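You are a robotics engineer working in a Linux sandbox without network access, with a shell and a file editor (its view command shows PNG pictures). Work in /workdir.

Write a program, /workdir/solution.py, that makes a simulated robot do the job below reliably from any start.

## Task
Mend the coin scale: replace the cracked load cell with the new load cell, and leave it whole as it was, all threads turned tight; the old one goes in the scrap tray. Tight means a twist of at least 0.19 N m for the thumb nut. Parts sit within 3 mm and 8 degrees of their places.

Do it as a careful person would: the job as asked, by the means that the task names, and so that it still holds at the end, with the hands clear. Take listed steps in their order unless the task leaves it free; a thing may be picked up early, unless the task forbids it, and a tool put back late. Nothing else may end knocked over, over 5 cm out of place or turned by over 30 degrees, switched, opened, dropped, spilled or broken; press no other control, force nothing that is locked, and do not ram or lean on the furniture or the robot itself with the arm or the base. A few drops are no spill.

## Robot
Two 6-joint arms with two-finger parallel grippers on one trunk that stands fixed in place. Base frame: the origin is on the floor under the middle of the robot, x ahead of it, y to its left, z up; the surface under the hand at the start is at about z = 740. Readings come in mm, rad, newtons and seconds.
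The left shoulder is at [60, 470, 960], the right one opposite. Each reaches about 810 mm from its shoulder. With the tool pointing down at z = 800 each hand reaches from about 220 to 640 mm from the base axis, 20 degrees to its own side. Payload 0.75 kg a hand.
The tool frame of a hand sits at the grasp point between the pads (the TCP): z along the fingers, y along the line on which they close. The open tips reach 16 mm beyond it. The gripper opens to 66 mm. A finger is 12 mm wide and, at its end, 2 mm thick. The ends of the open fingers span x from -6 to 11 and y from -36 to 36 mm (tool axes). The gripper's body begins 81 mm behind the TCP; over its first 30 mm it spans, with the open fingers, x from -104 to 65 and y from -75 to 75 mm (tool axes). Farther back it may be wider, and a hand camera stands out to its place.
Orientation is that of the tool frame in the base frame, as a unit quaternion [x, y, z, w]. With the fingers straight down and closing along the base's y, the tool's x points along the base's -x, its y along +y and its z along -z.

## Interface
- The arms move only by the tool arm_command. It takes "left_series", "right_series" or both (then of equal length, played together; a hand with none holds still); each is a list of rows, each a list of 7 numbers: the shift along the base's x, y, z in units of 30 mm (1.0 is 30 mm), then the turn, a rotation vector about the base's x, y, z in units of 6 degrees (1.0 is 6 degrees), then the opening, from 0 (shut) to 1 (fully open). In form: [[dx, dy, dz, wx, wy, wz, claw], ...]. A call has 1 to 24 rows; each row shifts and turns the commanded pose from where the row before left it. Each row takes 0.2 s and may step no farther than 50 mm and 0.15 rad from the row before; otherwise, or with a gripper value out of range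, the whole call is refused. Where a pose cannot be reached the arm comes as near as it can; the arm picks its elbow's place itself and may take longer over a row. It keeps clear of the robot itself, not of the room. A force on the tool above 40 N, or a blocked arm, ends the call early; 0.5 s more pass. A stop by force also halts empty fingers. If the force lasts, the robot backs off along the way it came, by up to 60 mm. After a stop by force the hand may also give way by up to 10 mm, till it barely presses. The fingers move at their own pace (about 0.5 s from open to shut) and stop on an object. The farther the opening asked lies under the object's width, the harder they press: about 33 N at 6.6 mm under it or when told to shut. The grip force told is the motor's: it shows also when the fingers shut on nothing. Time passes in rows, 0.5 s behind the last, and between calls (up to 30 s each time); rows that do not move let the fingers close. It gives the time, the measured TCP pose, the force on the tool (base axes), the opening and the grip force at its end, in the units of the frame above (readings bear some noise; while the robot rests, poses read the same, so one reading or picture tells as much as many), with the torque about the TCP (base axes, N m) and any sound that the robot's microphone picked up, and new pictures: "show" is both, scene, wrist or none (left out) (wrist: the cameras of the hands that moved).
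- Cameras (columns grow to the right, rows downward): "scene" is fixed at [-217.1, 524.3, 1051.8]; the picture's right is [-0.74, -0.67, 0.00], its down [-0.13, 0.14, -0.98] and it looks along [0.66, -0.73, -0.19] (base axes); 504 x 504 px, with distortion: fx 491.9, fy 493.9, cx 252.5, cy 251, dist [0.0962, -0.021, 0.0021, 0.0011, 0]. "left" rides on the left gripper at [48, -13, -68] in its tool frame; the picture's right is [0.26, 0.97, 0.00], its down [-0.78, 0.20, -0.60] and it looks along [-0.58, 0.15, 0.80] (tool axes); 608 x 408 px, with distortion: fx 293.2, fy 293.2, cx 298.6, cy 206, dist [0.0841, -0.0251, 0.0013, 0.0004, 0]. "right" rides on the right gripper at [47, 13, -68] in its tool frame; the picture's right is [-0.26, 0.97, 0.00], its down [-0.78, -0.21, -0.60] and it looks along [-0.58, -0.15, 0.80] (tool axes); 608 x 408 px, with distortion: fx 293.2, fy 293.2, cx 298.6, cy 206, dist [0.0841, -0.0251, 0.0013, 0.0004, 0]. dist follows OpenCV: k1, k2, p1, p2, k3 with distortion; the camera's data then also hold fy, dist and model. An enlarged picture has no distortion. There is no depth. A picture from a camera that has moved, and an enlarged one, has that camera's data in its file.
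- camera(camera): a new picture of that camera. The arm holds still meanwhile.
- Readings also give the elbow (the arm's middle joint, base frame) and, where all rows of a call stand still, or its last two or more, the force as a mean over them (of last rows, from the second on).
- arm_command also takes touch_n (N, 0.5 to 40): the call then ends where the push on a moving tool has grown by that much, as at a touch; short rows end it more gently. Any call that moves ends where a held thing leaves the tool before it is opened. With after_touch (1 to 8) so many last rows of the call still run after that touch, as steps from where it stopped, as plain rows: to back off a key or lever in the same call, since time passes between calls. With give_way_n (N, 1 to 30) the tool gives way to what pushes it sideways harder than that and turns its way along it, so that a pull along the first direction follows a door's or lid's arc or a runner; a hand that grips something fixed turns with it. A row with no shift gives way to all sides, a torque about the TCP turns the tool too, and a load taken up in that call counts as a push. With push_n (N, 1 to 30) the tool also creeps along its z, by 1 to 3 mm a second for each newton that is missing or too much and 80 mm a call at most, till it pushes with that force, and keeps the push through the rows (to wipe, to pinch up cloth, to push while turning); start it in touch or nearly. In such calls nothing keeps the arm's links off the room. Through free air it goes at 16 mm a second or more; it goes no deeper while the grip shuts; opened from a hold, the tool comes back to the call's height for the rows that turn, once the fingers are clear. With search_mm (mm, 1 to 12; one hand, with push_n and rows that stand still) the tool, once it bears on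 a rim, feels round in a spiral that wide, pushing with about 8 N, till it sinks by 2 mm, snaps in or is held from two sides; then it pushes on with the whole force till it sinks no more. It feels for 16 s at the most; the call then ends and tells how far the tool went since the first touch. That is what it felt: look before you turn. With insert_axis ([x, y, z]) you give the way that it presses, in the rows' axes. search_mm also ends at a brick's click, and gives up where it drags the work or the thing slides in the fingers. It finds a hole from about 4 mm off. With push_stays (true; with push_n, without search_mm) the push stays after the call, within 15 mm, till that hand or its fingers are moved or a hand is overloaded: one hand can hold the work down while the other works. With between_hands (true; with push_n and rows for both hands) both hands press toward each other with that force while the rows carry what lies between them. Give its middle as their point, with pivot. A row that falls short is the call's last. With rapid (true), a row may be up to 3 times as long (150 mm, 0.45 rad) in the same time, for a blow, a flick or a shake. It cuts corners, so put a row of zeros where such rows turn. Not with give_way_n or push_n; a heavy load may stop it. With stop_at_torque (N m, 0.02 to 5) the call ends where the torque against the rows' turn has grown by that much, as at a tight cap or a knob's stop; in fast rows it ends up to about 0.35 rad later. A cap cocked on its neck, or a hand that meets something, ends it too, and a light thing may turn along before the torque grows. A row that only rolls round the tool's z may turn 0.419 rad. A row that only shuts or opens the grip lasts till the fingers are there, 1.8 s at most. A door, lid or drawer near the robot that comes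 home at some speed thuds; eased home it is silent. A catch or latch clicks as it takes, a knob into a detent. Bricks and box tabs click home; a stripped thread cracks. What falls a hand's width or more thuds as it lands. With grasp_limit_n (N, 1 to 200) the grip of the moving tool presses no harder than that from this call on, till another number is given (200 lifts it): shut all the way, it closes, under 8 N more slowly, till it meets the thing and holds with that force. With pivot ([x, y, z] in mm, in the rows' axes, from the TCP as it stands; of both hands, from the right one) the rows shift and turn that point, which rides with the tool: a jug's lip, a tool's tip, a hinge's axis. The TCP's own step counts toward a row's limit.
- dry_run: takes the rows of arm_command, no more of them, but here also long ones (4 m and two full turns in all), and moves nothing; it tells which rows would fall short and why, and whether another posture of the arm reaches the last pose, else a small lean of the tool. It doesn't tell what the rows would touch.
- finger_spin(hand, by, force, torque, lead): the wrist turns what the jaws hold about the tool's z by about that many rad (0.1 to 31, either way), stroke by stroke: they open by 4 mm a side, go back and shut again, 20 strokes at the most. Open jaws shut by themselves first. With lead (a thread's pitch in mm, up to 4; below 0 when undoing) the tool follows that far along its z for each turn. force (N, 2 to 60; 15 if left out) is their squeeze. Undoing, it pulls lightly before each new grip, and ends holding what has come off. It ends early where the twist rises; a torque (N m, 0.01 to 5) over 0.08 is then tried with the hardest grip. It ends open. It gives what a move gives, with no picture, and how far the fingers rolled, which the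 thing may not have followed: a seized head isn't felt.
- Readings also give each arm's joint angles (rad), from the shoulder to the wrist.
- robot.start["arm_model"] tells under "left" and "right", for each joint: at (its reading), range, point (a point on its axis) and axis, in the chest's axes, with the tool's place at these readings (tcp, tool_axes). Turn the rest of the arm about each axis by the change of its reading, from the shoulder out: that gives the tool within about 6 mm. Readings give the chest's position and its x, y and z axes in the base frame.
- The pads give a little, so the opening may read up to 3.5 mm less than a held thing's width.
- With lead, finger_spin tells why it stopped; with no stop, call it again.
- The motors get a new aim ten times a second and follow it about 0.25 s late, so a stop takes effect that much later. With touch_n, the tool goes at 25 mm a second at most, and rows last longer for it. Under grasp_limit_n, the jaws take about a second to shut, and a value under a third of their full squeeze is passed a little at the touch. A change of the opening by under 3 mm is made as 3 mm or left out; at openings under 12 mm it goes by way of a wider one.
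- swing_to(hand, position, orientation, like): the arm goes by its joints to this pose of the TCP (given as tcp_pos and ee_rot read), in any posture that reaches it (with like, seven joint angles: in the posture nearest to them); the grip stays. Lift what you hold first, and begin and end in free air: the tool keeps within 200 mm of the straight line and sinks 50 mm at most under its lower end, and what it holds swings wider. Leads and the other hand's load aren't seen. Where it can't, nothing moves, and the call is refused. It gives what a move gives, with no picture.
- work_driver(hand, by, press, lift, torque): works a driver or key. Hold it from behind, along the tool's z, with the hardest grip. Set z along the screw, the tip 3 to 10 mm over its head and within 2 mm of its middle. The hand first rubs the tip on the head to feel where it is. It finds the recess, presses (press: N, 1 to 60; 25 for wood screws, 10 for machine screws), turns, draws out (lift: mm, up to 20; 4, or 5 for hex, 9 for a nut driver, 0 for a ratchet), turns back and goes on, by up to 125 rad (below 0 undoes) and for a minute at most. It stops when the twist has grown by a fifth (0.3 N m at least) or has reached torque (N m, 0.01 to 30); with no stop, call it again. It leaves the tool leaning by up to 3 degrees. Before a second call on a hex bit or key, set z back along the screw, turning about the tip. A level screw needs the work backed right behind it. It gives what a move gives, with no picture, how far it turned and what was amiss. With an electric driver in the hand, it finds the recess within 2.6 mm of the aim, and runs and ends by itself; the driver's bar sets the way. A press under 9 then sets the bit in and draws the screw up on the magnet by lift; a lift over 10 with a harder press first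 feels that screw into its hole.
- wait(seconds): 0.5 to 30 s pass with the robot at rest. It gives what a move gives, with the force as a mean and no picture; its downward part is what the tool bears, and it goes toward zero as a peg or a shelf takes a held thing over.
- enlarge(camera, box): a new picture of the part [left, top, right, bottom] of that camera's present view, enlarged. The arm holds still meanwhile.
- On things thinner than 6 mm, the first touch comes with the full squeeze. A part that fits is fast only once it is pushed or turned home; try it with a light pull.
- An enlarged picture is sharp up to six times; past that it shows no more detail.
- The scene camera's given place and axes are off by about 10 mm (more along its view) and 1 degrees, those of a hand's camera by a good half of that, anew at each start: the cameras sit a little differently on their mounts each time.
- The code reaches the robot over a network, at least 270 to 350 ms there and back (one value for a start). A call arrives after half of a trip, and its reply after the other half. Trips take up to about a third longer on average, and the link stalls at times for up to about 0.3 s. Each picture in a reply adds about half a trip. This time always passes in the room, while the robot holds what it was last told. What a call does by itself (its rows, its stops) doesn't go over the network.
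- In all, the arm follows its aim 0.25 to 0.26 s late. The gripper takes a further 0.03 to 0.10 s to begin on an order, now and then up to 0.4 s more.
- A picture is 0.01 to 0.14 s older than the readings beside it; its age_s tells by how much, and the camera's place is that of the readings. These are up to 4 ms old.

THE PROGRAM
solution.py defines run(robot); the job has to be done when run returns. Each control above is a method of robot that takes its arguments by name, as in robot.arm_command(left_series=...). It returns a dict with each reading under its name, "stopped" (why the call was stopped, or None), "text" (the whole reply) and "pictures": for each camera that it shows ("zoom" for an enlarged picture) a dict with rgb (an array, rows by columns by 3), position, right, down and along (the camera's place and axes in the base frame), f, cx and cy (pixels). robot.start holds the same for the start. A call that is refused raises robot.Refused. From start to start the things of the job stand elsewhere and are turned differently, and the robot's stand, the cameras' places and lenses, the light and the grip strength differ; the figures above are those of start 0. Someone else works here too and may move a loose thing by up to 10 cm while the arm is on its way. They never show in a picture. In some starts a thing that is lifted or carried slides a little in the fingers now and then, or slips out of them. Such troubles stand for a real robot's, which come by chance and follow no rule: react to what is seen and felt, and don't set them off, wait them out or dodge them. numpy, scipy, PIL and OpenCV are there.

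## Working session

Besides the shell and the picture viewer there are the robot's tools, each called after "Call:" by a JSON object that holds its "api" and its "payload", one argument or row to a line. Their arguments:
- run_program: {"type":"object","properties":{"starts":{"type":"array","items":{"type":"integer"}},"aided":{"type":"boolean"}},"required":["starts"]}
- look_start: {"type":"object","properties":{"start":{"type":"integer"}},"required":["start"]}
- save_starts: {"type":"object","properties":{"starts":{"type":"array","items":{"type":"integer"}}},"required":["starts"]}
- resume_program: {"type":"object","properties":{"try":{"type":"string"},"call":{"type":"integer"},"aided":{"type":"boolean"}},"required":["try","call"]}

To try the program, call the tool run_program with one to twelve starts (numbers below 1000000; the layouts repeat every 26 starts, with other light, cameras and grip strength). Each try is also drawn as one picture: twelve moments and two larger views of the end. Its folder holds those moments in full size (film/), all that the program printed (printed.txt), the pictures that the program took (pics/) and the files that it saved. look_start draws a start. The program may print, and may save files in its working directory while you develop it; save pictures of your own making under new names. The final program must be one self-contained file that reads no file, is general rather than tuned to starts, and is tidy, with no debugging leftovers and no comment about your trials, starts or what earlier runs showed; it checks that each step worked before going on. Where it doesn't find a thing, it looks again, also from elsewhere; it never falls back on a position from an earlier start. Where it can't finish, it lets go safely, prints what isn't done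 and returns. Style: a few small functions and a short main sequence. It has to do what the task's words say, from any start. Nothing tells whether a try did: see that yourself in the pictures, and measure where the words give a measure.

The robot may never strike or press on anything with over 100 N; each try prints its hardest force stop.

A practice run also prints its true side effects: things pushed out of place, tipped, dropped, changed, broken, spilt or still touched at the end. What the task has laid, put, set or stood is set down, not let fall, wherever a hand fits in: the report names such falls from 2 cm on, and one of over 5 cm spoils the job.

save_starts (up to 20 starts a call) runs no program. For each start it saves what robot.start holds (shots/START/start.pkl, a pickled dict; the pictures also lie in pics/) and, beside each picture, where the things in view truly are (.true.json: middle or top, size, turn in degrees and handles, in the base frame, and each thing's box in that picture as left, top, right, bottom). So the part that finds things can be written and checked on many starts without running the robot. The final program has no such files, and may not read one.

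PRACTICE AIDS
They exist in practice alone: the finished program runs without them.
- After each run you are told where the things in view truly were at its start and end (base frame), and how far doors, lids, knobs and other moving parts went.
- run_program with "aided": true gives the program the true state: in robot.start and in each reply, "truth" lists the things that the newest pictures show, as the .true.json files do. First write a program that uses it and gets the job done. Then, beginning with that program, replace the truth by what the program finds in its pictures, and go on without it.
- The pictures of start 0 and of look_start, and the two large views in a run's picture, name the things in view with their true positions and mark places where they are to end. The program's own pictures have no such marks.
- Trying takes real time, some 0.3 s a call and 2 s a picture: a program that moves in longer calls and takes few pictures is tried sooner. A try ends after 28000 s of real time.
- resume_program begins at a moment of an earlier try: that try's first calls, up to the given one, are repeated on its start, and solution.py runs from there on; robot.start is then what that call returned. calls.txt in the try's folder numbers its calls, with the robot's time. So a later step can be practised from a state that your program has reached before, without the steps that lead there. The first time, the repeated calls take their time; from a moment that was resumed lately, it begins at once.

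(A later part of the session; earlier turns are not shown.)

```bash
cd /workdir; for r in 44 46 41 43; do echo "== $r"; grep -E "TROUBLE|DONE|TIGHT|stopped|cpu" runs/024_start$r/log.txt | cut -c1-200; done
```

```text
== 44
[53 116s] DONE 1 put_aside coin scoop
[66 141s] DONE 2 put_aside scoop carrier
[107 244s] DONE 3 unscrew thumb nut
[115 262s] TROUBLE the thumb nut is not on its stud ['attempt', 'unscrew', 'undo', 'regrip', 'measure', 'lose', '_tr1']
[194 504s] TROUBLE the thumb nut is nowhere to be seen ['<module>', 'run', 'run', 'attempt', 'attempt', 'search', '_tr1']
    _attempt(bench,step,*things);snapshot(bench,'s%d'%STEP[0]);say('DONE',STEP[0],step.__name__,things[0].name)
[194 504s] cpu 70.567677081
== 46
[53 114s] DONE 1 put_aside coin scoop
[68 142s] DONE 2 put_aside scoop carrier
[147 357s] DONE 3 unscrew thumb nut
[238 582s] arm_command {} -> left joints allow a turn about the tool's z of: [2.618, -3.316] | stopped in row 15 (left hand): the held thing left the tool; the commanded pose is now the measured one
[238 582s] move left 30 to [ 53.55 202.87  51.08] err [-16.41 -73.97  34.39  15.87   2.38  49.68] bend 0.83 F [-1.8  1.1  1.5] M [-0.04 -0.05  0.04] w 0.0  stopped in row 15 (left hand): the held thin
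[238 582s] TROUBLE the thumb nut is not in the fingers ['set_down', 'hover', 'travel', 'check_move', 'check_grip', 'lose', '_tr1']
[275 659s] DONE 4 unscrew thumb nut
[289 686s] DONE 5 put_aside clamp plate
[309 727s] DONE 6 scrap cracked load cell
[350 806s] DONE 7 refit new load cell
[376 856s] DONE 8 refit clamp plate
[400 895s] TROUBLE the thumb nut is not on its stud ['attempt', 'screw_on', 'run_down', 'regrip', 'measure', 'lose', '_tr1']
    _attempt(bench,step,*things);snapshot(bench,'s%d'%STEP[0]);say('DONE',STEP[0],step.__name__,things[0].name)
[400 895s] cpu 75.000277052
== 41
[53 121s] DONE 1 put_aside coin scoop
[70 150s] DONE 2 put_aside scoop carrier
[112 257s] DONE 3 unscrew thumb nut
[180 445s] DONE 4 unscrew thumb nut
[194 468s] DONE 5 put_aside clamp plate
[210 502s] DONE 6 scrap cracked load cell
[234 544s] DONE 7 refit new load cell
[253 573s] DONE 8 refit clamp plate
[331 756s] DONE 9 screw_on thumb nut
[388 877s] DONE 10 screw_on thumb nut
[395 894s] arm_command {'stop_at_torque': 0.15} -> left joints allow a turn about the tool's z of: [2.443, -3.491] | stopped in row 19 (left hand): the torque grew by the amount asked; the commanded p
[395 894s] move left 23 to [-27.93  71.92  79.53] err [ 0.11  0.21  0.3   0.5   0.18 25.48] bend 0.77 F [0.3 0.1 2. ] M [ 0.06 -0.02 -0.24] w 24.0 {'stop_at_torque': 0.15} stopped in row 19 (left hand
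[397 897s] TIGHT -28.0 0.15 turned 84 height -0.32
[404 916s] arm_command {'stop_at_torque': 0.27} -> left joints allow a turn about the tool's z of: [2.094, -3.84] | stopped in row 23 (left hand): the torque grew by the amount asked; the commanded po
[404 916s] move left 23 to [27.99 75.15 79.78] err [-0.01  0.71  0.16  0.05  0.17  6.08] bend 0.75 F [ 2.9 -1.1  3.1] M [ 0.01  0.01 -0.3 ] w 24.0 {'stop_at_torque': 0.27} stopped in row 23 (left hand
[406 918s] TIGHT 28.0 0.27 turned 104 height 0.06
[413 932s] arm_command {'stop_at_torque': 0.27} -> left joints allow a turn about the tool's z of: [3.665, -2.443] | stopped in row 6 (left hand): the torque grew by the amount asked; the commanded po
[413 932s] move left 23 to [-28.17  72.25  78.02] err [-5.53  1.25  0.7   1.12  0.57 86.64] bend 0.81 F [-0.1  1.   1.2] M [-0.14 -0.01 -0.15] w 23.6 {'stop_at_torque': 0.27} stopped in row 6 (left ha
[415 934s] TIGHT -28.0 0.27 turned 23 height 0.32
[415 934s] DONE 11 tighten thumb nut
[440 976s] DONE 12 refit scoop carrier
[465 1014s] DONE 13 refit coin scoop
[466 1019s] cpu 72.735497061
== 43
[51 110s] DONE 1 put_aside coin scoop
[66 137s] DONE 2 put_aside scoop carrier
[141 335s] DONE 3 unscrew thumb nut
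[234 563s] arm_command {} -> right joints allow a turn about the tool's z of: [5.236, -0.873] | stopped in row 5 (right hand): the held thing left the tool; the commanded pose is now the measured one
[234 563s] move right 5 to [  45.66 -274.36   14.58] err [ 1.8  -2.71 10.39  0.36 -0.43 -0.07] bend 1.33 F [2.  0.  0.1] M [ 0.03 -0.1  -0.03] w 0.0  stopped in row 5 (right hand): the held thing left
[234 563s] TROUBLE the thumb nut is not in the fingers ['park', 'set_down', 'lower', 'release', 'check_grip', 'lose', '_tr1']
[262 631s] DONE 4 unscrew thumb nut
[277 659s] DONE 5 put_aside clamp plate
[294 695s] DONE 6 scrap cracked load cell
[384 836s] TROUBLE the new load cell did not go onto its seat ['attempt', 'attempt', 'refit', 'bring', 'seat_on', 'insert', '_tr1']
    _attempt(bench,step,*things);snapshot(bench,'s%d'%STEP[0]);say('DONE',STEP[0],step.__name__,things[0].name)
[384 836s] cpu 83.99161030399999
```

```bash
cd /workdir && for r in runs/024* runs/020* runs/019*; do echo $r $(stat -c '%y' $r/log.txt $r/film.png $r/calls.txt | cut -c6-19 | tr '\n' ' ') $(ls $r/pics/*.png | wc -l) $(tail -1 $r/calls.txt | cut -c1-40); done; ls runs/024_start44; head -5 runs/024_start44/calls.txt
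```

```text
runs/024_start41 12-28 10:36:33 01-01 00:00:00 01-01 00:00:00 165 466 1018.9 s arm_command
runs/024_start43 12-28 10:23:39 01-01 00:00:00 01-01 00:00:00 148 384 836.3 s camera
runs/024_start44 12-28 09:46:57 01-01 00:00:00 01-01 00:00:00 79 194 504.2 s camera
runs/024_start46 12-28 10:23:56 01-01 00:00:00 01-01 00:00:00 143 400 895.2 s camera
runs/020_start40 12-28 08:25:16 01-01 00:00:00 01-01 00:00:00 509 1401 2222.5 s arm_command
runs/020_start41 12-28 07:46:51 01-01 00:00:00 01-01 00:00:00 390 1161 3129.0 s arm_command
runs/020_start42 12-28 07:14:05 01-01 00:00:00 01-01 00:00:00 197 620 1254.7 s arm_command
runs/020_start43 12-28 06:14:12 01-01 00:00:00 01-01 00:00:00 76 202 680.5 s arm_command
runs/020_start44 12-28 06:56:11 01-01 00:00:00 01-01 00:00:00 201 516 1510.2 s arm_command
runs/020_start45 12-28 06:51:13 01-01 00:00:00 01-01 00:00:00 245 644 1698.9 s arm_command
runs/020_start46 12-28 07:00:40 01-01 00:00:00 01-01 00:00:00 243 690 1917.7 s arm_command
runs/020_start47 12-28 06:29:45 61
runs/020_start48 12-28 07:01:11 01-01 00:00:00 01-01 00:00:00 187 543 1168.5 s arm_command
runs/020_start49 12-28 07:07:53 01-01 00:00:00 01-01 00:00:00 218 674 1234.4 s arm_command
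runs/020_start50 12-28 06:53:58 01-01 00:00:00 01-01 00:00:00 272 687 1840.9 s arm_command
runs/020_start51 12-28 07:14:37 01-01 00:00:00 01-01 00:00:00 285 854 2094.7 s arm_command
runs/019_start0 12-28 04:04:42 01-01 00:00:00 01-01 00:00:00 72 219 450.9 s arm_command
runs/019_start1 12-28 04:00:37 01-01 00:00:00 01-01 00:00:00 62 165 342.4 s camera
runs/019_start13 12-28 04:38:09 01-01 00:00:00 01-01 00:00:00 154 442 825.6 s camera
runs/019_start14 12-28 04:11:33 01-01 00:00:00 01-01 00:00:00 80 256 537.3 s camera
runs/019_start2 12-28 03:45:32 01-01 00:00:00 01-01 00:00:00 25 58 110.8 s arm_command
runs/019_start22 12-28 04:26:09 01-01 00:00:00 01-01 00:00:00 122 347 705.2 s camera
runs/019_start3 12-28 04:39:11 01-01 00:00:00 01-01 00:00:00 146 402 828.9 s camera
runs/019_start6 12-28 04:01:33 01-01 00:00:00 01-01 00:00:00 53 154 338.9 s camera
calls.txt
film
film.png
log.pkl
log.txt
pics
printed.txt
solution.py
1 4.1 s arm_command
2 9.0 s arm_command
3 13.2 s arm_command
4 14.8 s arm_command
5 15.2 s camerastat: cannot statx 'runs/020_start47/film.png': No such file or directory
stat: cannot statx 'runs/020_start47/calls.txt': No such file or directory
tail: cannot open 'runs/020_start47/calls.txt' for reading: No such file or directory
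```

```bash
cd /workdir && grep -nE "^\[(10[7-9]|11[0-9]) " runs/024_start44/log.txt | cut -c1-230; python3 tools/show.py 024_start44 108-115
```

```text
175:[107 244s]   scale left share 0.76 miss [ 0.47 -0.07  0.76 -0.37  0.05 -0.13] sd [0.46 0.27 0.51 0.46 0.23 0.3 ] 
176:[107 244s]   spot thumb nut  True share 0.79 n 114 moved [ 0.23  0.09 -0.5   0.19  0.2  -1.05] at [ -2.67 153.31  -0.34   0.18   0.2  -55.84]
177:[107 244s] === snapshot s3
178:[107 244s] DONE 3 unscrew thumb nut
179:[107 244s] SPINNER left lean 20 span 150 middle 315
180:[108 249s] move left 17 to [ 29.81  75.76 104.96] err [ 0.27  1.16 -0.88 -0.1  -0.13 -0.38] bend 0.48 F [-7.1  5.3  0.8] M [0.11 0.03 0.02] w 40.8  
181:[109 249s]   scale left share 0.77 miss [ 0.09 -0.02  0.3  -0.04 -0.3   0.09] sd [0.24 0.19 0.24 0.12 0.15 0.11] 
182:[109 249s]   spot thumb nut  True share 0.78 n 116 moved [ 0.14  0.17  0.4  -0.18 -0.08  0.  ] at [28.15 72.15 59.2  -0.18 -0.08  0.  ]
183:[109 249s] HEIGHT 0.40 True yaw None
184:[110 251s] move left 2 to [30.05 75.56 95.1 ] err [ 0.88  1.46  0.85  0.04 -0.35  0.01] bend 0.49 F [-5.5  4.4  1.5] M [0.07 0.05 0.09] w 40.8  
185:[111 251s]   scale left share 0.79 miss [-0.31 -0.19 -0.23  0.04 -0.02  0.04] sd [0.21 0.18 0.22 0.11 0.14 0.11] 
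186:[111 251s]   spot thumb nut  True share 0.76 n 116 moved [ 0.13  0.33  0.26 -0.28 -0.07  0.  ] at [28.14 72.3  59.46 -0.28 -0.07  0.  ]
187:[111 251s] HEIGHT 0.66 True yaw None
188:[112 253s] move left 2 to [30.07 75.57 80.87] err [-1.03  0.69 -0.84  0.01  0.27 -0.2 ] bend 0.51 F [-9.6  6.7  1.3] M [0.08 0.02 0.  ] w 40.8  
189:[113 258s] move left 17 to [24.56 70.1  80.02] err [-0.22  0.56  0.34  0.13  0.45 -0.06] bend 0.53 F [-7.9 11.5  2.2] M [-0.23 -0.17 -0.05] w 24.2 {'opening': 0} 
190:[113 258s] SWING 150 step 9 down 0.0 -> yaw 389.9 off [-0.1   0.7  -0.52  0.14  0.6   0.  ]
191:[114 262s] move left 13 to [30.05 75.55 80.36] err [ 1.7   0.51 -0.87 -0.12  0.02  0.1 ] bend 0.50 F [-3.8  3.4  0.6] M [ 0.02  0.01 -0.03] w 38.2 {'opening': np.float64(38.0)} 
192:[114 262s] SWING -150 step 12 down 0.0 -> yaw 240.1 off [ 1.71  0.51 -1.39 -0.12  0.02 -0.  ]
193:[115 262s]   scale left share 0.79 miss [ 1.64 -1.3  -0.03 -0.32 -0.35 -0.33] sd [0.17 0.17 0.19 0.11 0.12 0.11] 
194:[115 262s]   spot thumb nut  False share 0.69 n 116 moved [ 0.37  0.51  0.56  2.08 -0.11 -0.  ] at [28.   72.   59.46  0.    0.    0.  ]
195:[115 262s] HEIGHT 0.66 False yaw 240.0973906301468
196:[115 262s] TROUBLE the thumb nut is not on its stud ['attempt', 'unscrew', 'undo', 'regrip', 'measure', 'lose', '_tr1']
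197:[116 265s] move left 3 to [ 33.2   74.95 109.5 ] err [ 0.58 -0.09  0.45 -0.1  -0.21 -0.15] bend 0.45 F [-0.6 -0.1 -2.4] M [-0.06 -0.01 -0.04] w 48.2 {'opening': 48.2} 
198:[117 269s] move left 16 to [ -2.68 124.54 150.14] err [ 0.47 -0.77  0.46 -0.24 -0.04  0.13] bend 0.48 F [ 7.  -5.6 -0.7] M [-0.04 -0.01 -0.05] w 66.0  
199:[118 269s]   scale left share 0.75 miss [-0.21 -0.01  0.59  0.17  0.05 -0.24] sd [0.66 0.33 0.55 0.17 0.26 0.15] 
200:[119 272s] move left 6 to [-23.81 101.98 149.75] err [-0.11 -0.    0.63  0.07  0.11 -0.26] bend 0.48 F [ 8.5 -7.9 -1.5] M [ 0.02 -0.01 -0.07] w 66.0  
```

View /workdir/tmp/a.png

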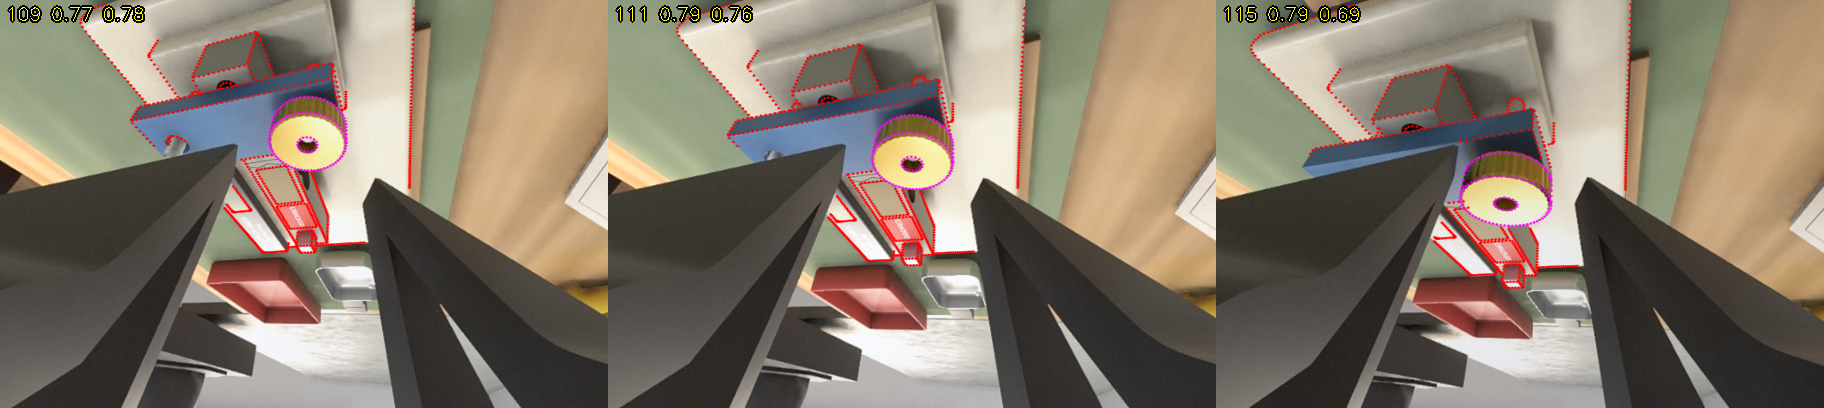

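```bash
cd /workdir && grep -nE "^\[(37[6-9]|38[0-9]|39[0-9]|400) " runs/024_start46/log.txt | cut -c1-220
```

```text
667:[376 856s]   scale left share 0.77 miss [-0.08 -0.41  0.95  0.02 -0.08  0.16] sd [0.21 0.2  0.2  0.14 0.15 0.16] 
668:[376 856s]   spot clamp plate  True share 0.75 n 148 moved [ 0.32 -0.85 -0.31  0.39 -0.51 -0.15] at [ 0.82 72.36 49.69  0.39 -0.51 89.85]
669:[376 856s] === snapshot s8
670:[376 856s] DONE 8 refit clamp plate
671:[376 856s] SPINNER left lean 26 span 100 middle 310
672:[377 860s] move left 12 to [ 37.35 209.59  40.79] err [ 1.41 -0.42  2.89 -0.15 -0.51 -0.09] bend 1.32 F [0.1 0.3 2.1] M [0.07 0.07 0.04] w 33.1  
673:[378 860s]   scale not seen, share 0.00 4
674:[378 860s]   spot thumb nut  True share 0.74 n 116 moved [ 1.64  0.33  0.64  0.04 -0.82  2.6 ] at [ 44.53 209.58  -5.1    0.02  -0.82   2.6 ]
675:[379 862s] move left 2 to [ 38.97 209.33  31.07] err [ 0.51  0.97  0.32 -0.09  0.   -0.03] bend 1.31 F [-2.9  4.   2.8] M [0.02 0.08 0.03] w 33.1  
676:[380 862s]   scale not seen, share 0.00 0
677:[380 862s]   spot thumb nut  True share 0.71 n 116 moved [-0.46  0.23 -0.57  0.28 -0.87  0.92] at [ 44.07 209.82  -5.67   0.27  -0.87   3.52]
678:[381 865s] move left 3 to [ 38.49 209.38  15.73] err [ 0.3   0.41  1.86 -0.   -0.11 -0.01] bend 1.30 F [-5.   6.   5.3] M [-0.07  0.   -0.1 ] w 33.1  
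679:[382 866s] move left 4 to [ 38.5  209.37  15.74] err [ 0.21  0.35  1.85 -0.   -0.23 -0.02] bend 1.30 F [-5.4  4.9  6.2] M [ 0.03  0.11 -0.02] w 33.1  
680:[383 868s] move left 4 to [ 38.5  209.37  15.74] err [ 0.72  0.15  1.72 -0.05 -0.23  0.17] bend 1.30 F [-5.1  4.6  6. ] M [-0.02  0.04 -0.07] w 33.1  
681:[384 870s] open left 0 -> 24.2 32.9 F [ 0.8 -0.1  0.1] M [-0.03  0.05 -0.08] at [ 40.31 209.38  18.06]
682:[385 871s] move left 4 to [ 40.31 209.38  33.06] err [ 0.39  0.41 -0.94  0.05 -0.06  0.17] bend 1.30 F [ 2.9 -2.7 -3.9] M [-0.04 -0.02  0.  ] w 24.2  
683:[386 871s]   scale not seen, share 0.00 0
684:[386 871s]   spot thumb nut held True share 0.63 n 87 moved [-1.21  0.18 -0.14 -0.15 -1.37  0.08] at [ 46.05 210.5    9.18   0.39  -2.32   3.69]
685:[387 876s] move left 14 to [ 23.53  71.82 104.92] err [ 0.92 -0.41 -0.94  0.14 -0.05  0.07] bend 0.55 F [-6.3  8.2 -0.7] M [-0.04 -0.05  0.04] w 24.2  
686:[388 876s]   scale left share 0.79 miss [ 0.32 -0.17 -0.06  0.12  0.19 -0.09] sd [0.37 0.21 0.41 0.19 0.27 0.22] 
687:[388 876s]   spot thumb nut held True share 0.64 n 86 moved [-0.02  0.03 -0.19 -0.13  0.84  0.1 ] at [28.71 71.4  80.89  0.23  0.91 -0.06]
688:[389 879s] move left 4 to [23.58 71.97 94.77] err [-0.67 -1.06  1.37 -0.22  0.06 -0.08] bend 0.60 F [-5.6  7.1  0.7] M [0.04 0.03 0.06] w 24.2  
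689:[390 879s]   scale left share 0.78 miss [-0.13 -0.22 -0.24  0.1  -0.11 -0.01] sd [0.29 0.18 0.32 0.17 0.22 0.19] 
690:[390 879s]   spot thumb nut held True share 0.60 n 85 moved [ 0.15 -0.04 -0.46 -0.16  0.26  0.01] at [26.74 70.63 73.31 -0.2   0.25 -0.  ]
691:[391 881s] move left 1 to [23.91 71.95 95.96] err [-0.14 -1.    0.13 -0.19  0.02 -0.09] bend 0.60 F [-2.1  3.8 -0.9] M [-0.04  0.   -0.04] w 24.2  
692:[392 882s] move left 1 to [23.9  71.93 96.09] err [-0.48  0.41  0.99  0.08  0.21  0.15] bend 0.60 F [-2.9  5.9 -1.5] M [-0.05 -0.01  0.02] w 24.2  
693:[393 884s] move left 4 to [23.94 72.03 94.43] err [-0.38 -0.11  0.17 -0.1  -0.1   0.33] bend 0.61 F [-6.3  7.9  0.8] M [-0.04 -0.05 -0.03] w 24.2  
694:[394 884s]   scale left share 0.79 miss [ 0.15 -0.27 -0.09  0.02 -0.11 -0.1 ] sd [0.31 0.18 0.32 0.17 0.22 0.2 ] 
695:[394 884s]   spot thumb nut held True share 0.60 n 86 moved [ 0.03 -0.07 -0.09 -0.17  0.09  0.08] at [27.7  71.62 72.02 -0.07 -0.05  0.3 ]
696:[395 884s]   scale left share 0.79 miss [ 0.12 -0.06 -0.06  0.   -0.11 -0.08] sd [0.3  0.18 0.32 0.17 0.22 0.2 ] 
697:[395 884s]   spot thumb nut held True share 0.63 n 86 moved [-0.01 -0.06  0.   -0.16  0.17  0.06] at [27.71 71.59 72.   -0.08  0.08  0.3 ]
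698:[395 884s] OVER thumb nut depth 3 [-0.29 -0.41  7.2  -0.08  0.08  0.3 ]
699:[396 887s] move left 4 to [23.72 71.63 85.38] err [-0.09 -0.14  2.74 -0.28 -0.17  0.02] bend 0.62 F [-1.   2.   1.5] M [ 0.1   0.06 -0.03] w 24.2  
700:[397 887s]   scale left share 0.76 miss [-0.33  0.49  0.14  0.06 -0.15 -0.05] sd [0.25 0.17 0.26 0.2  0.19 0.19] 
701:[397 887s]   spot thumb nut held True share 0.60 n 90 moved [ 0.2  -0.18 -0.55 -0.17  0.4   0.09] at [26.82 71.77 66.05 -0.1   0.43  0.32]
702:[397 887s] OVER thumb nut depth 3 [-1.18 -0.23  1.25 -0.11  0.43  0.32]
703:[398 891s] move left 13 to [28.93 77.19 85.35] err [ 1.04  1.6   1.34 -0.17 -0.41  0.  ] bend 0.57 F [-8.3  7.1  1.6] M [-0.02 -0.03  0.08] w 24.2  
704:[398 891s] SWING -100 step 8 down 3.0 -> yaw 260.1 off [ 1.07  1.61  0.39 -0.28 -0.34  0.  ]
705:[399 895s] move left 9 to [22.74 72.   86.68] err [-1.29 -0.7   0.41 -0.1  -0.35 -0.64] bend 0.63 F [-4.8  9.   0. ] M [ 0.    0.   -0.04] w 38.2 {'opening': np.float64(38.0)} 
706:[399 895s] SWING 100 step 12 down 0.0 -> yaw 359.4 off [-1.29 -0.76  0.79 -0.1  -0.35 -0.  ]
707:[400 895s]   scale left share 0.76 miss [ 0.02 -0.07  0.21  0.04 -0.09  0.13] sd [0.23 0.16 0.23 0.19 0.17 0.18] 
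708:[400 895s]   spot thumb nut  False share 0.17 n 116 moved [ 0.11 -0.31 -0.87  0.04  0.21  0.  ] at [28.  72.  64.8  0.   0.   0. ]
709:[400 895s] HEIGHT 6.00 False yaw 359.3593575963096
710:[400 895s] TROUBLE the thumb nut is not on its stud ['attempt', 'screw_on', 'run_down', 'regrip', 'measure', 'lose', '_tr1']
711:[400 895s] Traceback (most recent call last):
743:[400 895s] cpu 75.000277052
```

```bash
cd /workdir && N=3 python3 tools/show.py 024_start46 388 390 394 397 400 378; grep -nE "^\[(29[4-9]|3[0-8][0-9]) " runs/024_start43/log.txt | grep -vE "scale (left|right) share" | cut -c1-200 | head -120
```

```text
543:[294 695s]   scale not seen, share 0.00 0
544:[294 695s]   spot cracked load cell  True share 0.83 n 388 moved [-0.25  0.26  0.58 -0.24 -0.57 -0.18] at [-114.54 -248.33    2.72   -0.24   -0.57    0.03]
545:[294 695s] === snapshot s6
546:[294 695s] DONE 6 scrap cracked load cell
547:[294 695s] ROUTE new load cell left tilts 0 0 up [-0.  0.  1.] [0. 0. 1.] grip at [-0.  22.  21.9] x [-0.  1. -0.] from [-57.06 225.69  -1.02   0.19   0.09 172.84] to [-132.   88.    0.    0.    0
548:[296 707s] move right 30 to [-202.44 -379.9   221.  ] err [ 0.8   0.1   0.65  0.14 -0.14 -0.11] bend 2.15 F [3.3 1.3 0.4] M [ 0.03 -0.04 -0.07] w 33.6  
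549:[297 712s] move left 24 to [-59.88 203.94  54.11] err [-1.48  0.88 -0.07  0.29  0.12 -0.2 ] bend 1.30 F [-3.9  4.4  1.5] M [ 0.01  0.01 -0.03] w 36.2  
550:[298 712s]   scale not seen, share 0.00 0
551:[298 712s]   spot new load cell  True share 0.82 n 347 moved [-1.9  -0.67  1.19  0.28 -0.18 -0.07] at [-55.15 226.11   0.17   0.28  -0.18 172.76]
552:[299 714s] move left 2 to [-57.78 204.37  44.43] err [-0.26  0.89  0.9   0.37 -0.2  -0.05] bend 1.29 F [-5.1  4.   1.7] M [0.05 0.02 0.02] w 36.2  
553:[300 714s]   scale not seen, share 0.00 0
554:[300 714s]   spot new load cell  True share 0.82 n 425 moved [ 0.23 -0.13  0.07  0.18 -0.5   0.06] at [-55.43 226.28   0.24   0.18  -0.5  172.82]
555:[301 717s] move left 3 to [-57.98 204.5   22.21] err [ 0.71  0.98 -0.1  -0.17 -0.18 -0.05] bend 1.29 F [-3.3  2.8  1.8] M [0.05 0.02 0.04] w 36.2  
556:[302 718s] open left 0 -> 21.6 33.3 F [-0.1  0.5 -0.5] M [-0.04 -0.06  0.07] at [-57.42 205.29  22.06]
557:[303 720s] move left 6 to [-57.42 205.29  44.06] err [-0.85  0.81 -3.6   0.1   0.23 -0.03] bend 1.29 F [-0.2 -0.6 -4.3] M [-0.04 -0.05  0.02] w 21.6  
558:[304 720s]   scale not seen, share 0.00 0
559:[304 720s]   spot new load cell held True share 0.70 n 417 moved [ 0.16  0.12  1.03 -0.79 -0.4  -0.4 ] at [-56.41 227.13  17.79  -0.3   -1.39 173.18]
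560:[305 726s] move left 19 to [-132.1   108.98   52.79] err [-0.75  1.22 -2.77  0.44  0.11 -0.15] bend 1.10 F [-4.1  6.3 -0.1] M [0.07 0.   0.02] w 21.6  
562:[306 726s]   spot new load cell held False share 0.65 n 415 moved [-1.03  0.2   1.27 -0.39  2.32  0.14] at [-133.18   89.12   26.92    0.46    0.13   -0.17]
563:[306 726s]   spot new load cell held False share 0.68 n 349 moved [-1.06  0.19  1.38 -1.51  2.27  0.13] at [-133.18   89.12   26.92    0.46    0.13   -0.17]
564:[307 728s] move left 5 to [-132.08  109.     19.8 ] err [-0.55 -0.95  2.78 -0.03  0.07 -0.12] bend 1.11 F [-5.   5.7  7. ] M [0.28 0.05 0.07] w 21.8  
565:[308 731s] move left 3 to [-132.16  108.06   52.78] err [-0.02  0.47  0.34  0.11 -0.06 -0.27] bend 1.10 F [ 0.2 -0.7 -3.5] M [-0.04 -0.06 -0.01] w 33.6 {'opening': np.int64(34)} 
567:[309 731s]   spot new load cell  True share 0.75 n 349 moved [-0.29 -0.07 -0.3  -0.31 -0.24 -0.65] at [-132.82   86.93   -0.49   -0.3    -0.24   -0.77]
568:[309 731s] ROUTE new load cell right tilts 15 16 up [ 0. -0.  1.] [0. 0. 1.] grip at [ 0.   18.69 21.77] x [-0.    0.96  0.28] from [-132.82   86.93   -0.49   -0.3    -0.24   -0.77] to [ 0. 27. 28
569:[310 736s] move left 18 to [-167.63  510.34  220.92] err [-0.8   1.89  0.55  0.13 -0.57 -0.22] bend 2.04 F [ 4.1 -1.8  0.8] M [ 0.07 -0.04  0.07] w 33.6  
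570:[312 745s] move right 34 to [-132.8   105.74   54.68] err [ 1.69  0.29  0.96 -0.1  -0.01  0.01] bend 1.06 F [-1.8 -4.9  0.7] M [-0.07 -0.01  0.06] w 36.7  
572:[313 745s]   spot new load cell  True share 0.82 n 404 moved [-0.46  0.15  0.56 -0.14  0.1   0.05] at [-133.35   87.12    0.07   -0.14    0.1    -0.73]
573:[314 747s] move right 2 to [-132.99  105.91   44.03] err [ 0.15  0.02  0.72 -0.05 -0.05  0.19] bend 1.07 F [-4.  -6.2  0.9] M [-0.09  0.01  0.  ] w 36.7  
575:[315 747s]   spot new load cell  True share 0.82 n 404 moved [ 0.02 -0.22 -0.17 -0.4  -0.29  0.15] at [-133.25   86.86   -0.1    -0.4    -0.29   -0.57]
576:[316 749s] move right 3 to [-133.13  105.77   21.54] err [ 0.26  0.17  0.19 -0.13 -0.13  0.45] bend 1.07 F [-3.  -6.8  1.2] M [ 0.07 -0.01 -0.03] w 36.7  
577:[317 751s] open right 0 -> 21.6 33.4 F [0.3 0.4 0.3] M [ 0.01  0.04 -0.01] at [-132.87  106.73   22.02]
578:[318 753s] move right 6 to [-132.84  106.78   44.02] err [-0.12 -0.06 -1.52 -0.    0.07 -0.29] bend 1.07 F [-0.7  0.1 -4.5] M [ 0.08 -0.07  0.02] w 21.6  
580:[319 753s]   spot new load cell held False share 0.80 n 378 moved [ 0.67  0.12  0.3  -0.21  0.12  0.45] at [-133.1    86.58   20.39   -0.4    -0.32   -0.41]
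581:[319 753s]   spot new load cell held False share 0.80 n 310 moved [ 0.61  0.14  0.61  3.87 -0.1   1.67] at [-133.1    86.58   20.39   -0.4    -0.32   -0.41]
582:[320 757s] move right 12 to [ 0.19 47.07 74.25] err [-0.24 -1.46 -1.93 -0.16 -0.02 -0.05] bend 0.81 F [1.8 0.8 0.3] M [-0.04  0.02 -0.02] w 21.6  
584:[321 757s]   spot new load cell held False share 0.77 n 381 moved [-0.15 -0.14  1.44 -0.59  2.87 -0.02] at [ 0.06 25.69 49.62  0.24  0.   -0.06]
585:[321 757s]   spot new load cell held False share 0.77 n 381 moved [-0.15 -0.14  1.43 -0.61  2.88 -0.03] at [ 0.06 25.69 49.62  0.24  0.   -0.06]
586:[322 759s] move right 3 to [-0.   46.74 64.28] err [-0.34 -1.23 -1.72 -0.22 -0.09  0.09] bend 0.81 F [-5.9 -7.  -0.3] M [0.02 0.02 0.05] w 21.6  
588:[323 759s]   spot new load cell held False share 0.78 n 380 moved [-0.15 -0.12  1.37 -0.65  2.99 -0.04] at [-0.32 26.23 40.33 -0.14 -0.08  0.06]
589:[323 759s]   spot new load cell held False share 0.78 n 380 moved [-0.15 -0.12  1.37 -0.68  2.99 -0.04] at [-0.32 26.23 40.33 -0.14 -0.08  0.06]
590:[324 762s] move right 1 to [-0.05 46.7  62.56] err [ 0.31  0.79 -0.16  0.12  0.04 -0.05] bend 0.81 F [ 1.9  2.6 -1.3] M [-0.05  0.02  0.  ] w 21.6  
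591:[325 762s] move right 1 to [-0.02 46.74 62.41] err [-0.5  -0.63 -0.87 -0.13  0.03  0.05] bend 0.81 F [-0.8 -0.9 -2.2] M [ 0.08 -0.02  0.01] w 21.6  
592:[326 764s] move right 5 to [ 0.   46.72 64.28] err [-0.49 -0.46 -1.7  -0.28  0.12  0.14] bend 0.80 F [-6.7 -6.9 -0.6] M [-0.05  0.02  0.06] w 21.6  
593:[327 766s] move right 1 to [ 0.01 46.77 62.59] err [ 0.46  0.75  1.89  0.05  0.06 -0.02] bend 0.80 F [-1.2 -1.3 -0.8] M [-0.07 -0.01  0.09] w 21.6  
595:[328 766s]   spot new load cell held False share 0.77 n 380 moved [-0.15 -0.12  1.4  -0.65  2.94 -0.05] at [ 1.62 28.32 42.66  0.09 -0.05 -0.01]
596:[328 766s]   spot new load cell held False share 0.77 n 380 moved [-0.15 -0.12  1.4  -0.68  2.95 -0.06] at [ 1.62 28.32 42.66  0.09 -0.05 -0.01]
597:[329 768s] move right 1 to [ 0.09 46.79 64.95] err [ 0.26  0.46 -0.34  0.12 -0.06 -0.05] bend 0.80 F [ 1.3  1.1 -1.8] M [ 0.06 -0.08  0.08] w 21.6  
599:[330 768s]   spot new load cell held False share 0.75 n 380 moved [-0.14 -0.12  1.39 -0.64  2.83 -0.06] at [-0.94 26.26 42.29 -0.27  0.45 -0.01]
600:[330 768s]   spot new load cell held False share 0.76 n 380 moved [-0.15 -0.12  1.39 -0.67  2.87 -0.05] at [-0.94 26.26 42.29 -0.27  0.45 -0.01]
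601:[331 770s] move right 1 to [ 0.07 46.76 64.46] err [-0.49 -0.06  0.52  0.03  0.22 -0.18] bend 0.80 F [-1.3 -1.  -1.4] M [-0.1   0.02 -0.01] w 21.6  
603:[332 770s]   spot new load cell held False share 0.78 n 380 moved [-0.15 -0.11  1.37 -0.6   2.99 -0.02] at [-0.75 27.07 42.72 -0.04  0.42 -0.17]
604:[332 770s]   spot new load cell held False share 0.78 n 380 moved [-0.15 -0.11  1.36 -0.62  3.   -0.02] at [-0.75 27.07 42.72 -0.04  0.42 -0.17]
606:[333 770s]   spot new load cell held False share 0.78 n 380 moved [-0.15 -0.1   1.37 -0.61  2.99 -0.02] at [-0.72 27.1  42.72 -0.02  0.42 -0.16]
607:[333 770s]   spot new load cell held False share 0.78 n 380 moved [-0.15 -0.1   1.36 -0.63  3.   -0.02] at [-0.72 27.1  42.72 -0.02  0.42 -0.16]
608:[333 770s] OVER new load cell depth 10 [-0.72  0.1  14.72 -0.02  0.42 -0.16]
609:[334 773s] move right 4 to [-0.46 46.88 55.25] err [ 1.04  1.38  4.08  0.49 -0.35 -0.03] bend 0.80 F [-0.3 -0.7  4. ] M [0.03 0.09 0.  ] w 21.6  
611:[335 773s]   spot new load cell held False share 0.78 n 380 moved [-0.15 -0.12  1.44 -0.67  2.91 -0.06] at [ 0.36 28.53 36.84  0.34  0.26 -0.2 ]
612:[335 773s]   spot new load cell held False share 0.78 n 380 moved [-0.15 -0.12  1.44 -0.69  2.92 -0.07] at [ 0.36 28.53 36.84  0.34  0.26 -0.2 ]
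613:[335 773s] OVER new load cell depth 10 [ 0.36  1.53  8.84  0.34  0.26 -0.2 ]
614:[336 778s] move right 16 to [-0.45 46.85 55.25] err [ 1.68 -0.51  2.63 -0.02 -0.37 -0.17] bend 0.80 F [2.2 1.5 2.1] M [-0.09  0.09 -0.01] w 21.6  
616:[337 778s]   spot new load cell held False share 0.78 n 380 moved [-0.12 -0.12  1.43 -0.68  2.9  -0.08] at [ 1.03 26.49 35.7  -0.09  0.24 -0.29]
617:[337 778s]   spot new load cell held False share 0.78 n 380 moved [-0.13 -0.12  1.44 -0.71  2.9  -0.08] at [ 1.03 26.49 35.7  -0.09  0.24 -0.29]
618:[337 778s] OVER new load cell depth 10 [ 1.03 -0.51  7.7  -0.09  0.24 -0.29]
619:[338 781s] move right 4 to [ 1.23 46.28 47.23] err [ 0.17  0.   10.49  0.29  0.09  0.26] bend 0.80 F [-6.6 -6.8 12.2] M [-0.13  0.29  0.1 ] w 21.6  
621:[339 781s]   spot new load cell held False share 0.78 n 380 moved [-0.13 -0.13  1.43 -0.72  2.92 -0.09] at [ 1.19 26.49 35.47  0.19  0.34 -0.05]
622:[339 781s]   spot new load cell held False share 0.78 n 380 moved [-0.13 -0.13  1.42 -0.75  2.92 -0.09] at [ 1.19 26.49 35.47  0.19  0.34 -0.05]
623:[339 781s] OVER new load cell depth 10 [ 1.19 -0.51  7.47  0.19  0.34 -0.05]
624:[340 783s] move right 4 to [ 1.34 46.17 47.32] err [ 0.1  -0.21 10.37  0.32  0.32  0.03] bend 0.80 F [-5.  -6.1 13. ] M [-0.15  0.32  0.07] w 21.6  
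626:[341 783s]   spot new load cell held False share 0.79 n 380 moved [-0.13 -0.13  1.41 -0.73  2.93 -0.09] at [ 1.17 26.39 35.14  0.53  0.72 -0.05]
627:[341 783s]   spot new load cell held False share 0.79 n 379 moved [-0.13 -0.13  1.42 -0.76  2.93 -0.1 ] at [ 1.17 26.39 35.14  0.53  0.72 -0.05]
628:[341 783s] OVER new load cell depth 10 [ 1.17 -0.61  7.14  0.53  0.72 -0.05]
629:[342 786s] move right 4 to [ 1.49 45.98 72.45] err [-0.41  0.31 -1.07  0.07  0.26 -0.08] bend 0.79 F [-0.9 -1.3 -4.3] M [ 0.05 -0.03  0.04] w 21.6  
631:[343 786s]   spot new load cell held False share 0.78 n 380 moved [-0.18 -0.12  1.42 -0.58  2.94 -0.04] at [ 0.83 26.92 49.2   0.53  0.95 -0.13]
632:[343 786s]   spot new load cell held False share 0.78 n 380 moved [-0.18 -0.12  1.42 -0.6   2.95 -0.05] at [ 0.83 26.92 49.2   0.53  0.95 -0.13]
633:[344 788s] move right 3 to [ 0.01 46.79 64.24] err [ 0.28  0.62  0.82  0.2  -0.26 -0.15] bend 0.81 F [-4.  -5.   0.3] M [-0.01  0.04  0.04] w 21.6  
635:[345 788s]   spot new load cell held False share 0.78 n 380 moved [-0.16 -0.13  1.39 -0.67  2.98 -0.08] at [ 0.27 27.38 42.    0.15 -0.29 -0.16]
636:[345 788s]   spot new load cell held False share 0.78 n 380 moved [-0.16 -0.13  1.38 -0.69  2.99 -0.09] at [ 0.27 27.38 42.    0.15 -0.29 -0.16]
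638:[346 788s]   spot new load cell held False share 0.78 n 380 moved [-0.15 -0.12  1.38 -0.6   2.96 -0.06] at [ 0.29 27.42 41.93  0.16 -0.3  -0.16]
639:[346 788s]   spot new load cell held False share 0.78 n 380 moved [-0.15 -0.12  1.38 -0.62  2.96 -0.06] at [ 0.29 27.42 41.93  0.16 -0.3  -0.16]
640:[346 788s] OVER new load cell depth 10 [ 0.29  0.42 13.93  0.16 -0.3  -0.16]
641:[347 792s] move right 4 to [ 0.27 47.12 55.42] err [ 0.17 -0.81  1.86 -0.15 -0.09 -0.08] bend 0.81 F [-4.4 -5.3  2.8] M [0.03 0.08 0.03] w 21.6  
643:[348 792s]   spot new load cell held False share 0.79 n 379 moved [-0.13 -0.11  1.42 -0.7   2.91 -0.1 ] at [ 0.26 26.52 35.35 -0.08 -0.24 -0.23]
644:[348 792s]   spot new load cell held False share 0.79 n 379 moved [-0.13 -0.11  1.42 -0.72  2.91 -0.11] at [ 0.26 26.52 35.35 -0.08 -0.24 -0.23]
645:[348 792s] OVER new load cell depth 10 [ 0.26 -0.48  7.35 -0.08 -0.24 -0.23]
646:[349 794s] move right 4 to [ 0.26 46.31 47.25] err [ 0.33 -0.18  9.99  0.48  0.33 -0.12] bend 0.81 F [-2.1 -3.3 15. ] M [-0.13  0.32  0.06] w 21.6  
648:[350 794s]   spot new load cell held False share 0.79 n 379 moved [-0.14 -0.13  1.42 -0.73  2.91 -0.11] at [ 0.24 26.42 35.    0.4   0.06 -0.35]
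649:[350 794s]   spot new load cell held False share 0.79 n 379 moved [-0.14 -0.13  1.41 -0.75  2.92 -0.12] at [ 0.24 26.42 35.    0.4   0.06 -0.35]
650:[350 794s] OVER new load cell depth 10 [ 0.24 -0.58  7.    0.4   0.06 -0.35]
651:[351 797s] move right 4 to [ 0.39 46.01 47.4 ] err [ 0.04 -0.13  9.58  0.   -0.02 -0.02] bend 0.81 F [-5.3 -7.4 11.9] M [-0.06  0.23  0.07] w 21.6  
653:[352 797s]   spot new load cell held False share 0.79 n 379 moved [-0.14 -0.12  1.4  -0.71  2.93 -0.11] at [ 0.32 26.23 34.76  0.41  0.07 -0.35]
654:[352 797s]   spot new load cell held False share 0.79 n 379 moved [-0.14 -0.12  1.4  -0.74  2.94 -0.12] at [ 0.32 26.23 34.76  0.41  0.07 -0.35]
655:[352 797s] OVER new load cell depth 10 [ 0.32 -0.77  6.76  0.41  0.07 -0.35]
656:[353 800s] move right 4 to [ 0.51 45.9  72.39] err [ 0.09  0.23  0.04  0.11  0.27 -0.08] bend 0.80 F [ 0.3  1.4 -4.3] M [ 0.11 -0.06  0.02] w 21.6  
658:[354 800s]   spot new load cell held False share 0.77 n 380 moved [-0.17 -0.12  1.39 -0.54  2.98 -0.07] at [ 0.22 26.96 50.18  0.48  0.36 -0.44]
659:[354 800s]   spot new load cell held False share 0.77 n 380 moved [-0.17 -0.12  1.4  -0.54  2.99 -0.07] at [ 0.22 26.96 50.18  0.48  0.36 -0.44]
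660:[355 802s] move right 3 to [ 0.03 46.76 64.25] err [ 1.08 -1.09  0.46  0.01 -0.1  -0.08] bend 0.80 F [-4.2 -4.3  0. ] M [ 0.01  0.08 -0.08] w 21.6  
662:[356 802s]   spot new load cell held False share 0.78 n 380 moved [-0.14 -0.11  1.36 -0.65  3.   -0.09] at [ 1.38 25.83 42.29 -0.   -0.14 -0.04]
663:[356 802s]   spot new load cell held False share 0.78 n 379 moved [-0.14 -0.12  1.37 -0.7   3.   -0.11] at [ 1.38 25.83 42.29 -0.   -0.14 -0.04]
664:[357 804s] move right 1 to [ 0.09 46.65 64.54] err [ 0.03  0.92  0.63  0.21 -0.11  0.06] bend 0.80 F [-0.4  0.1 -0.8] M [ 0.    0.01 -0.02] w 21.6  
665:[358 805s] move right 1 to [ 0.06 46.67 65.17] err [ 0.85  0.68  1.65  0.09 -0.05 -0.17] bend 0.80 F [ 0.9  1.7 -1.7] M [0.   0.04 0.05] w 21.6  
666:[359 807s] move right 4 to [ 0.01 46.75 64.26] err [-0.37 -0.82 -1.57 -0.05  0.25 -0.14] bend 0.81 F [-6.2 -6.5 -1.1] M [-0.02  0.   -0.03] w 21.6  
667:[360 808s] move right 1 to [ 0.04 46.69 62.68] err [-0.43  0.25  0.35  0.09  0.12  0.18] bend 0.81 F [ 1.8  1.3 -1.8] M [-0.06  0.02 -0.04] w 21.6  
669:[361 808s]   spot new load cell held False share 0.78 n 380 moved [-0.16 -0.11  1.38 -0.6   2.99 -0.09] at [-0.53 27.49 40.49  0.46  0.06  0.16]
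670:[361 808s]   spot new load cell held False share 0.78 n 379 moved [-0.16 -0.11  1.38 -0.64  2.99 -0.1 ] at [-0.53 27.49 40.49  0.46  0.06  0.16]
671:[362 810s] move right 1 to [-0.01 46.62 62.91] err [-1.04 -1.13 -0.58 -0.32  0.3  -0.03] bend 0.81 F [-4.5 -4.6 -1.6] M [ 0.09 -0.01  0.06] w 21.6  
672:[363 811s] move right 1 to [-0.01 46.62 62.33] err [-0.19  0.33  0.5   0.1   0.1  -0.08] bend 0.81 F [ 0.7 -0.9 -1.4] M [-0.04  0.04 -0.03] w 21.6  
674:[364 811s]   spot new load cell held False share 0.77 n 380 moved [-0.17 -0.12  1.38 -0.62  3.   -0.1 ] at [-0.29 26.98 40.51  0.36  0.07 -0.1 ]
675:[364 811s]   spot new load cell held False share 0.77 n 379 moved [-0.17 -0.12  1.37 -0.65  3.01 -0.11] at [-0.29 26.98 40.51  0.36  0.07 -0.1 ]
677:[365 811s]   spot new load cell held False share 0.78 n 380 moved [-0.17 -0.11  1.37 -0.57  3.01 -0.09] at [-0.28 26.97 40.53  0.34  0.08 -0.11]
678:[365 811s]   spot new load cell held False share 0.78 n 380 moved [-0.17 -0.12  1.38 -0.61  3.   -0.1 ] at [-0.28 26.97 40.53  0.34  0.08 -0.11]
679:[365 811s] OVER new load cell depth 10 [-0.28 -0.03 12.53  0.34  0.08 -0.11]
680:[366 814s] move right 4 to [-0.17 46.64 55.36] err [ 0.45 -0.3   2.39  0.21  0.02 -0.04] bend 0.81 F [-6.3 -7.1  4.7] M [ 0.04 -0.04 -0.03] w 21.6  
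682:[367 814s]   spot new load cell held False share 0.79 n 379 moved [-0.15 -0.11  1.4  -0.73  2.97 -0.14] at [ 0.12 26.67 35.26  0.44  0.25 -0.14]
683:[367 814s]   spot new load cell held False share 0.79 n 379 moved [-0.15 -0.11  1.4  -0.76  2.97 -0.15] at [ 0.12 26.67 35.26  0.44  0.25 -0.14]
684:[367 814s] OVER new load cell depth 10 [ 0.12 -0.33  7.26  0.45  0.25 -0.14]
685:[368 817s] move right 4 to [ 0.27 46.25 47.42] err [ 0.22  0.    9.97  0.27  0.14 -0.01] bend 0.81 F [-2.8 -4.1 14.5] M [-0.17  0.33  0.08] w 21.6  
687:[369 817s]   spot new load cell held False share 0.79 n 379 moved [-0.15 -0.13  1.38 -0.71  3.   -0.13] at [ 0.25 26.59 34.93  0.72  0.42 -0.13]
688:[369 817s]   spot new load cell held False share 0.79 n 379 moved [-0.15 -0.13  1.38 -0.73  3.   -0.13] at [ 0.25 26.59 34.93  0.72  0.42 -0.13]
689:[369 817s] OVER new load cell depth 10 [ 0.25 -0.41  6.93  0.72  0.42 -0.13]
690:[370 820s] move right 4 to [ 0.47 46.06 47.51] err [ 0.06 -0.12  9.75  0.02 -0.03 -0.03] bend 0.81 F [-3.5 -4.2 14.8] M [-0.15  0.34  0.06] w 21.6  
```

View /workdir/tmp/a.png

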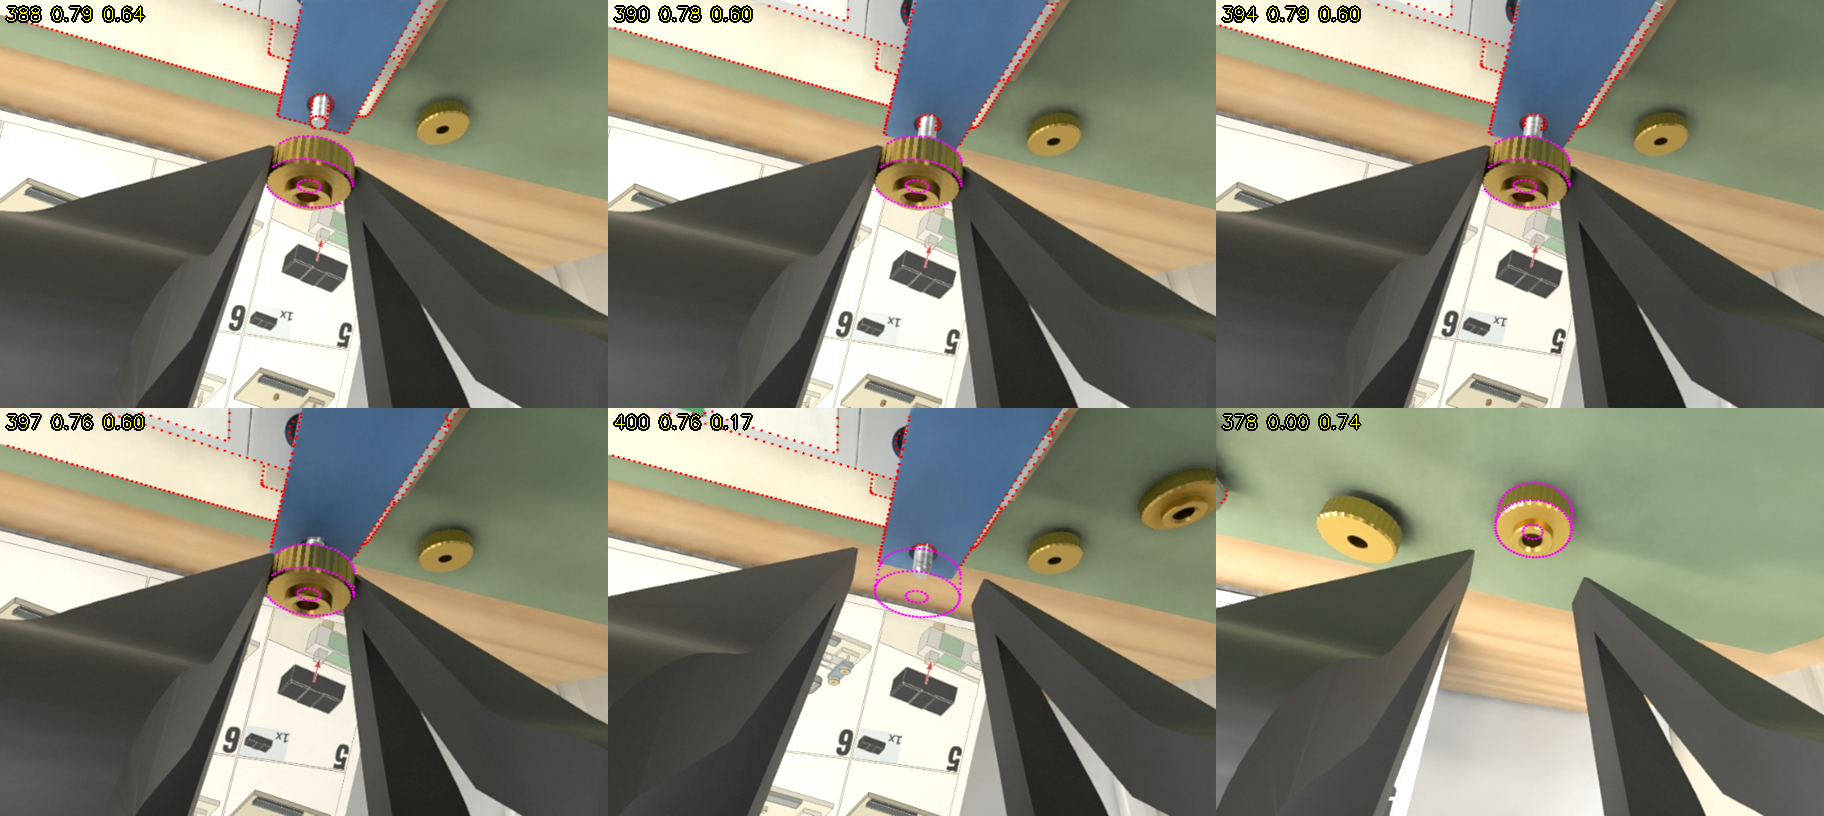

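```bash
cd /workdir && N=3 python3 tools/show.py 024_start43 304 306 313 319 321 339; for r in runs/024* runs/020* runs/019*; do echo $r $(grep -E "spot .* False share" $r/log.txt | sed -E 's/.*spot (.*) False share ([0-9.]+).*/\1:\2/; s/ /_/g; s/thumb_//;s/_load_cell//;s/scoop_carrier/carr/;s/coin_//' | head -30 | tr '\n' ' '); done | cut -c1-420
```

```text
runs/024_start41 carr_:0.00
runs/024_start43 clamp_plate_held:0.71 clamp_plate_held:0.71 new_held:0.65 new_held:0.68 new_held:0.80 new_held:0.80 new_held:0.77 new_held:0.77 new_held:0.78 new_held:0.78 new_held:0.77 new_held:0.77 new_held:0.75 new_held:0.76 new_held:0.78 new_held:0.78 new_held:0.78 new_held:0.78 new_held:0.78 new_held:0.78 new_held:0.78 new_held:0.78 new_held:0.78 new_held:0.78 new_held:0.79 new_held:0.79 new_held:0.78 new_held:
runs/024_start44 nut_:0.69
runs/024_start46 nut_held:0.39 nut_held:0.42 nut_held:0.37 nut_held:0.37 new_held:0.83 new_held:0.83 new_held:0.75 new_held:0.75 new_held:0.76 new_held:0.76 new_held:0.75 new_held:0.75 new_held:0.75 new_held:0.75 new_held:0.78 new_held:0.78 new_held:0.78 new_held:0.78 nut_:0.17
runs/020_start40
runs/020_start41 nut_:0.26
runs/020_start42 carr_:0.37
runs/020_start43 carr_held:0.45
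runs/020_start44
runs/020_start45
runs/020_start46
runs/020_start47
runs/020_start48
runs/020_start49
runs/020_start50
runs/020_start51
runs/019_start0
runs/019_start1
runs/019_start13
runs/019_start14 new_:0.28
runs/019_start2
runs/019_start22 nut_:0.06
runs/019_start3
runs/019_start6 nut_:0.71
```

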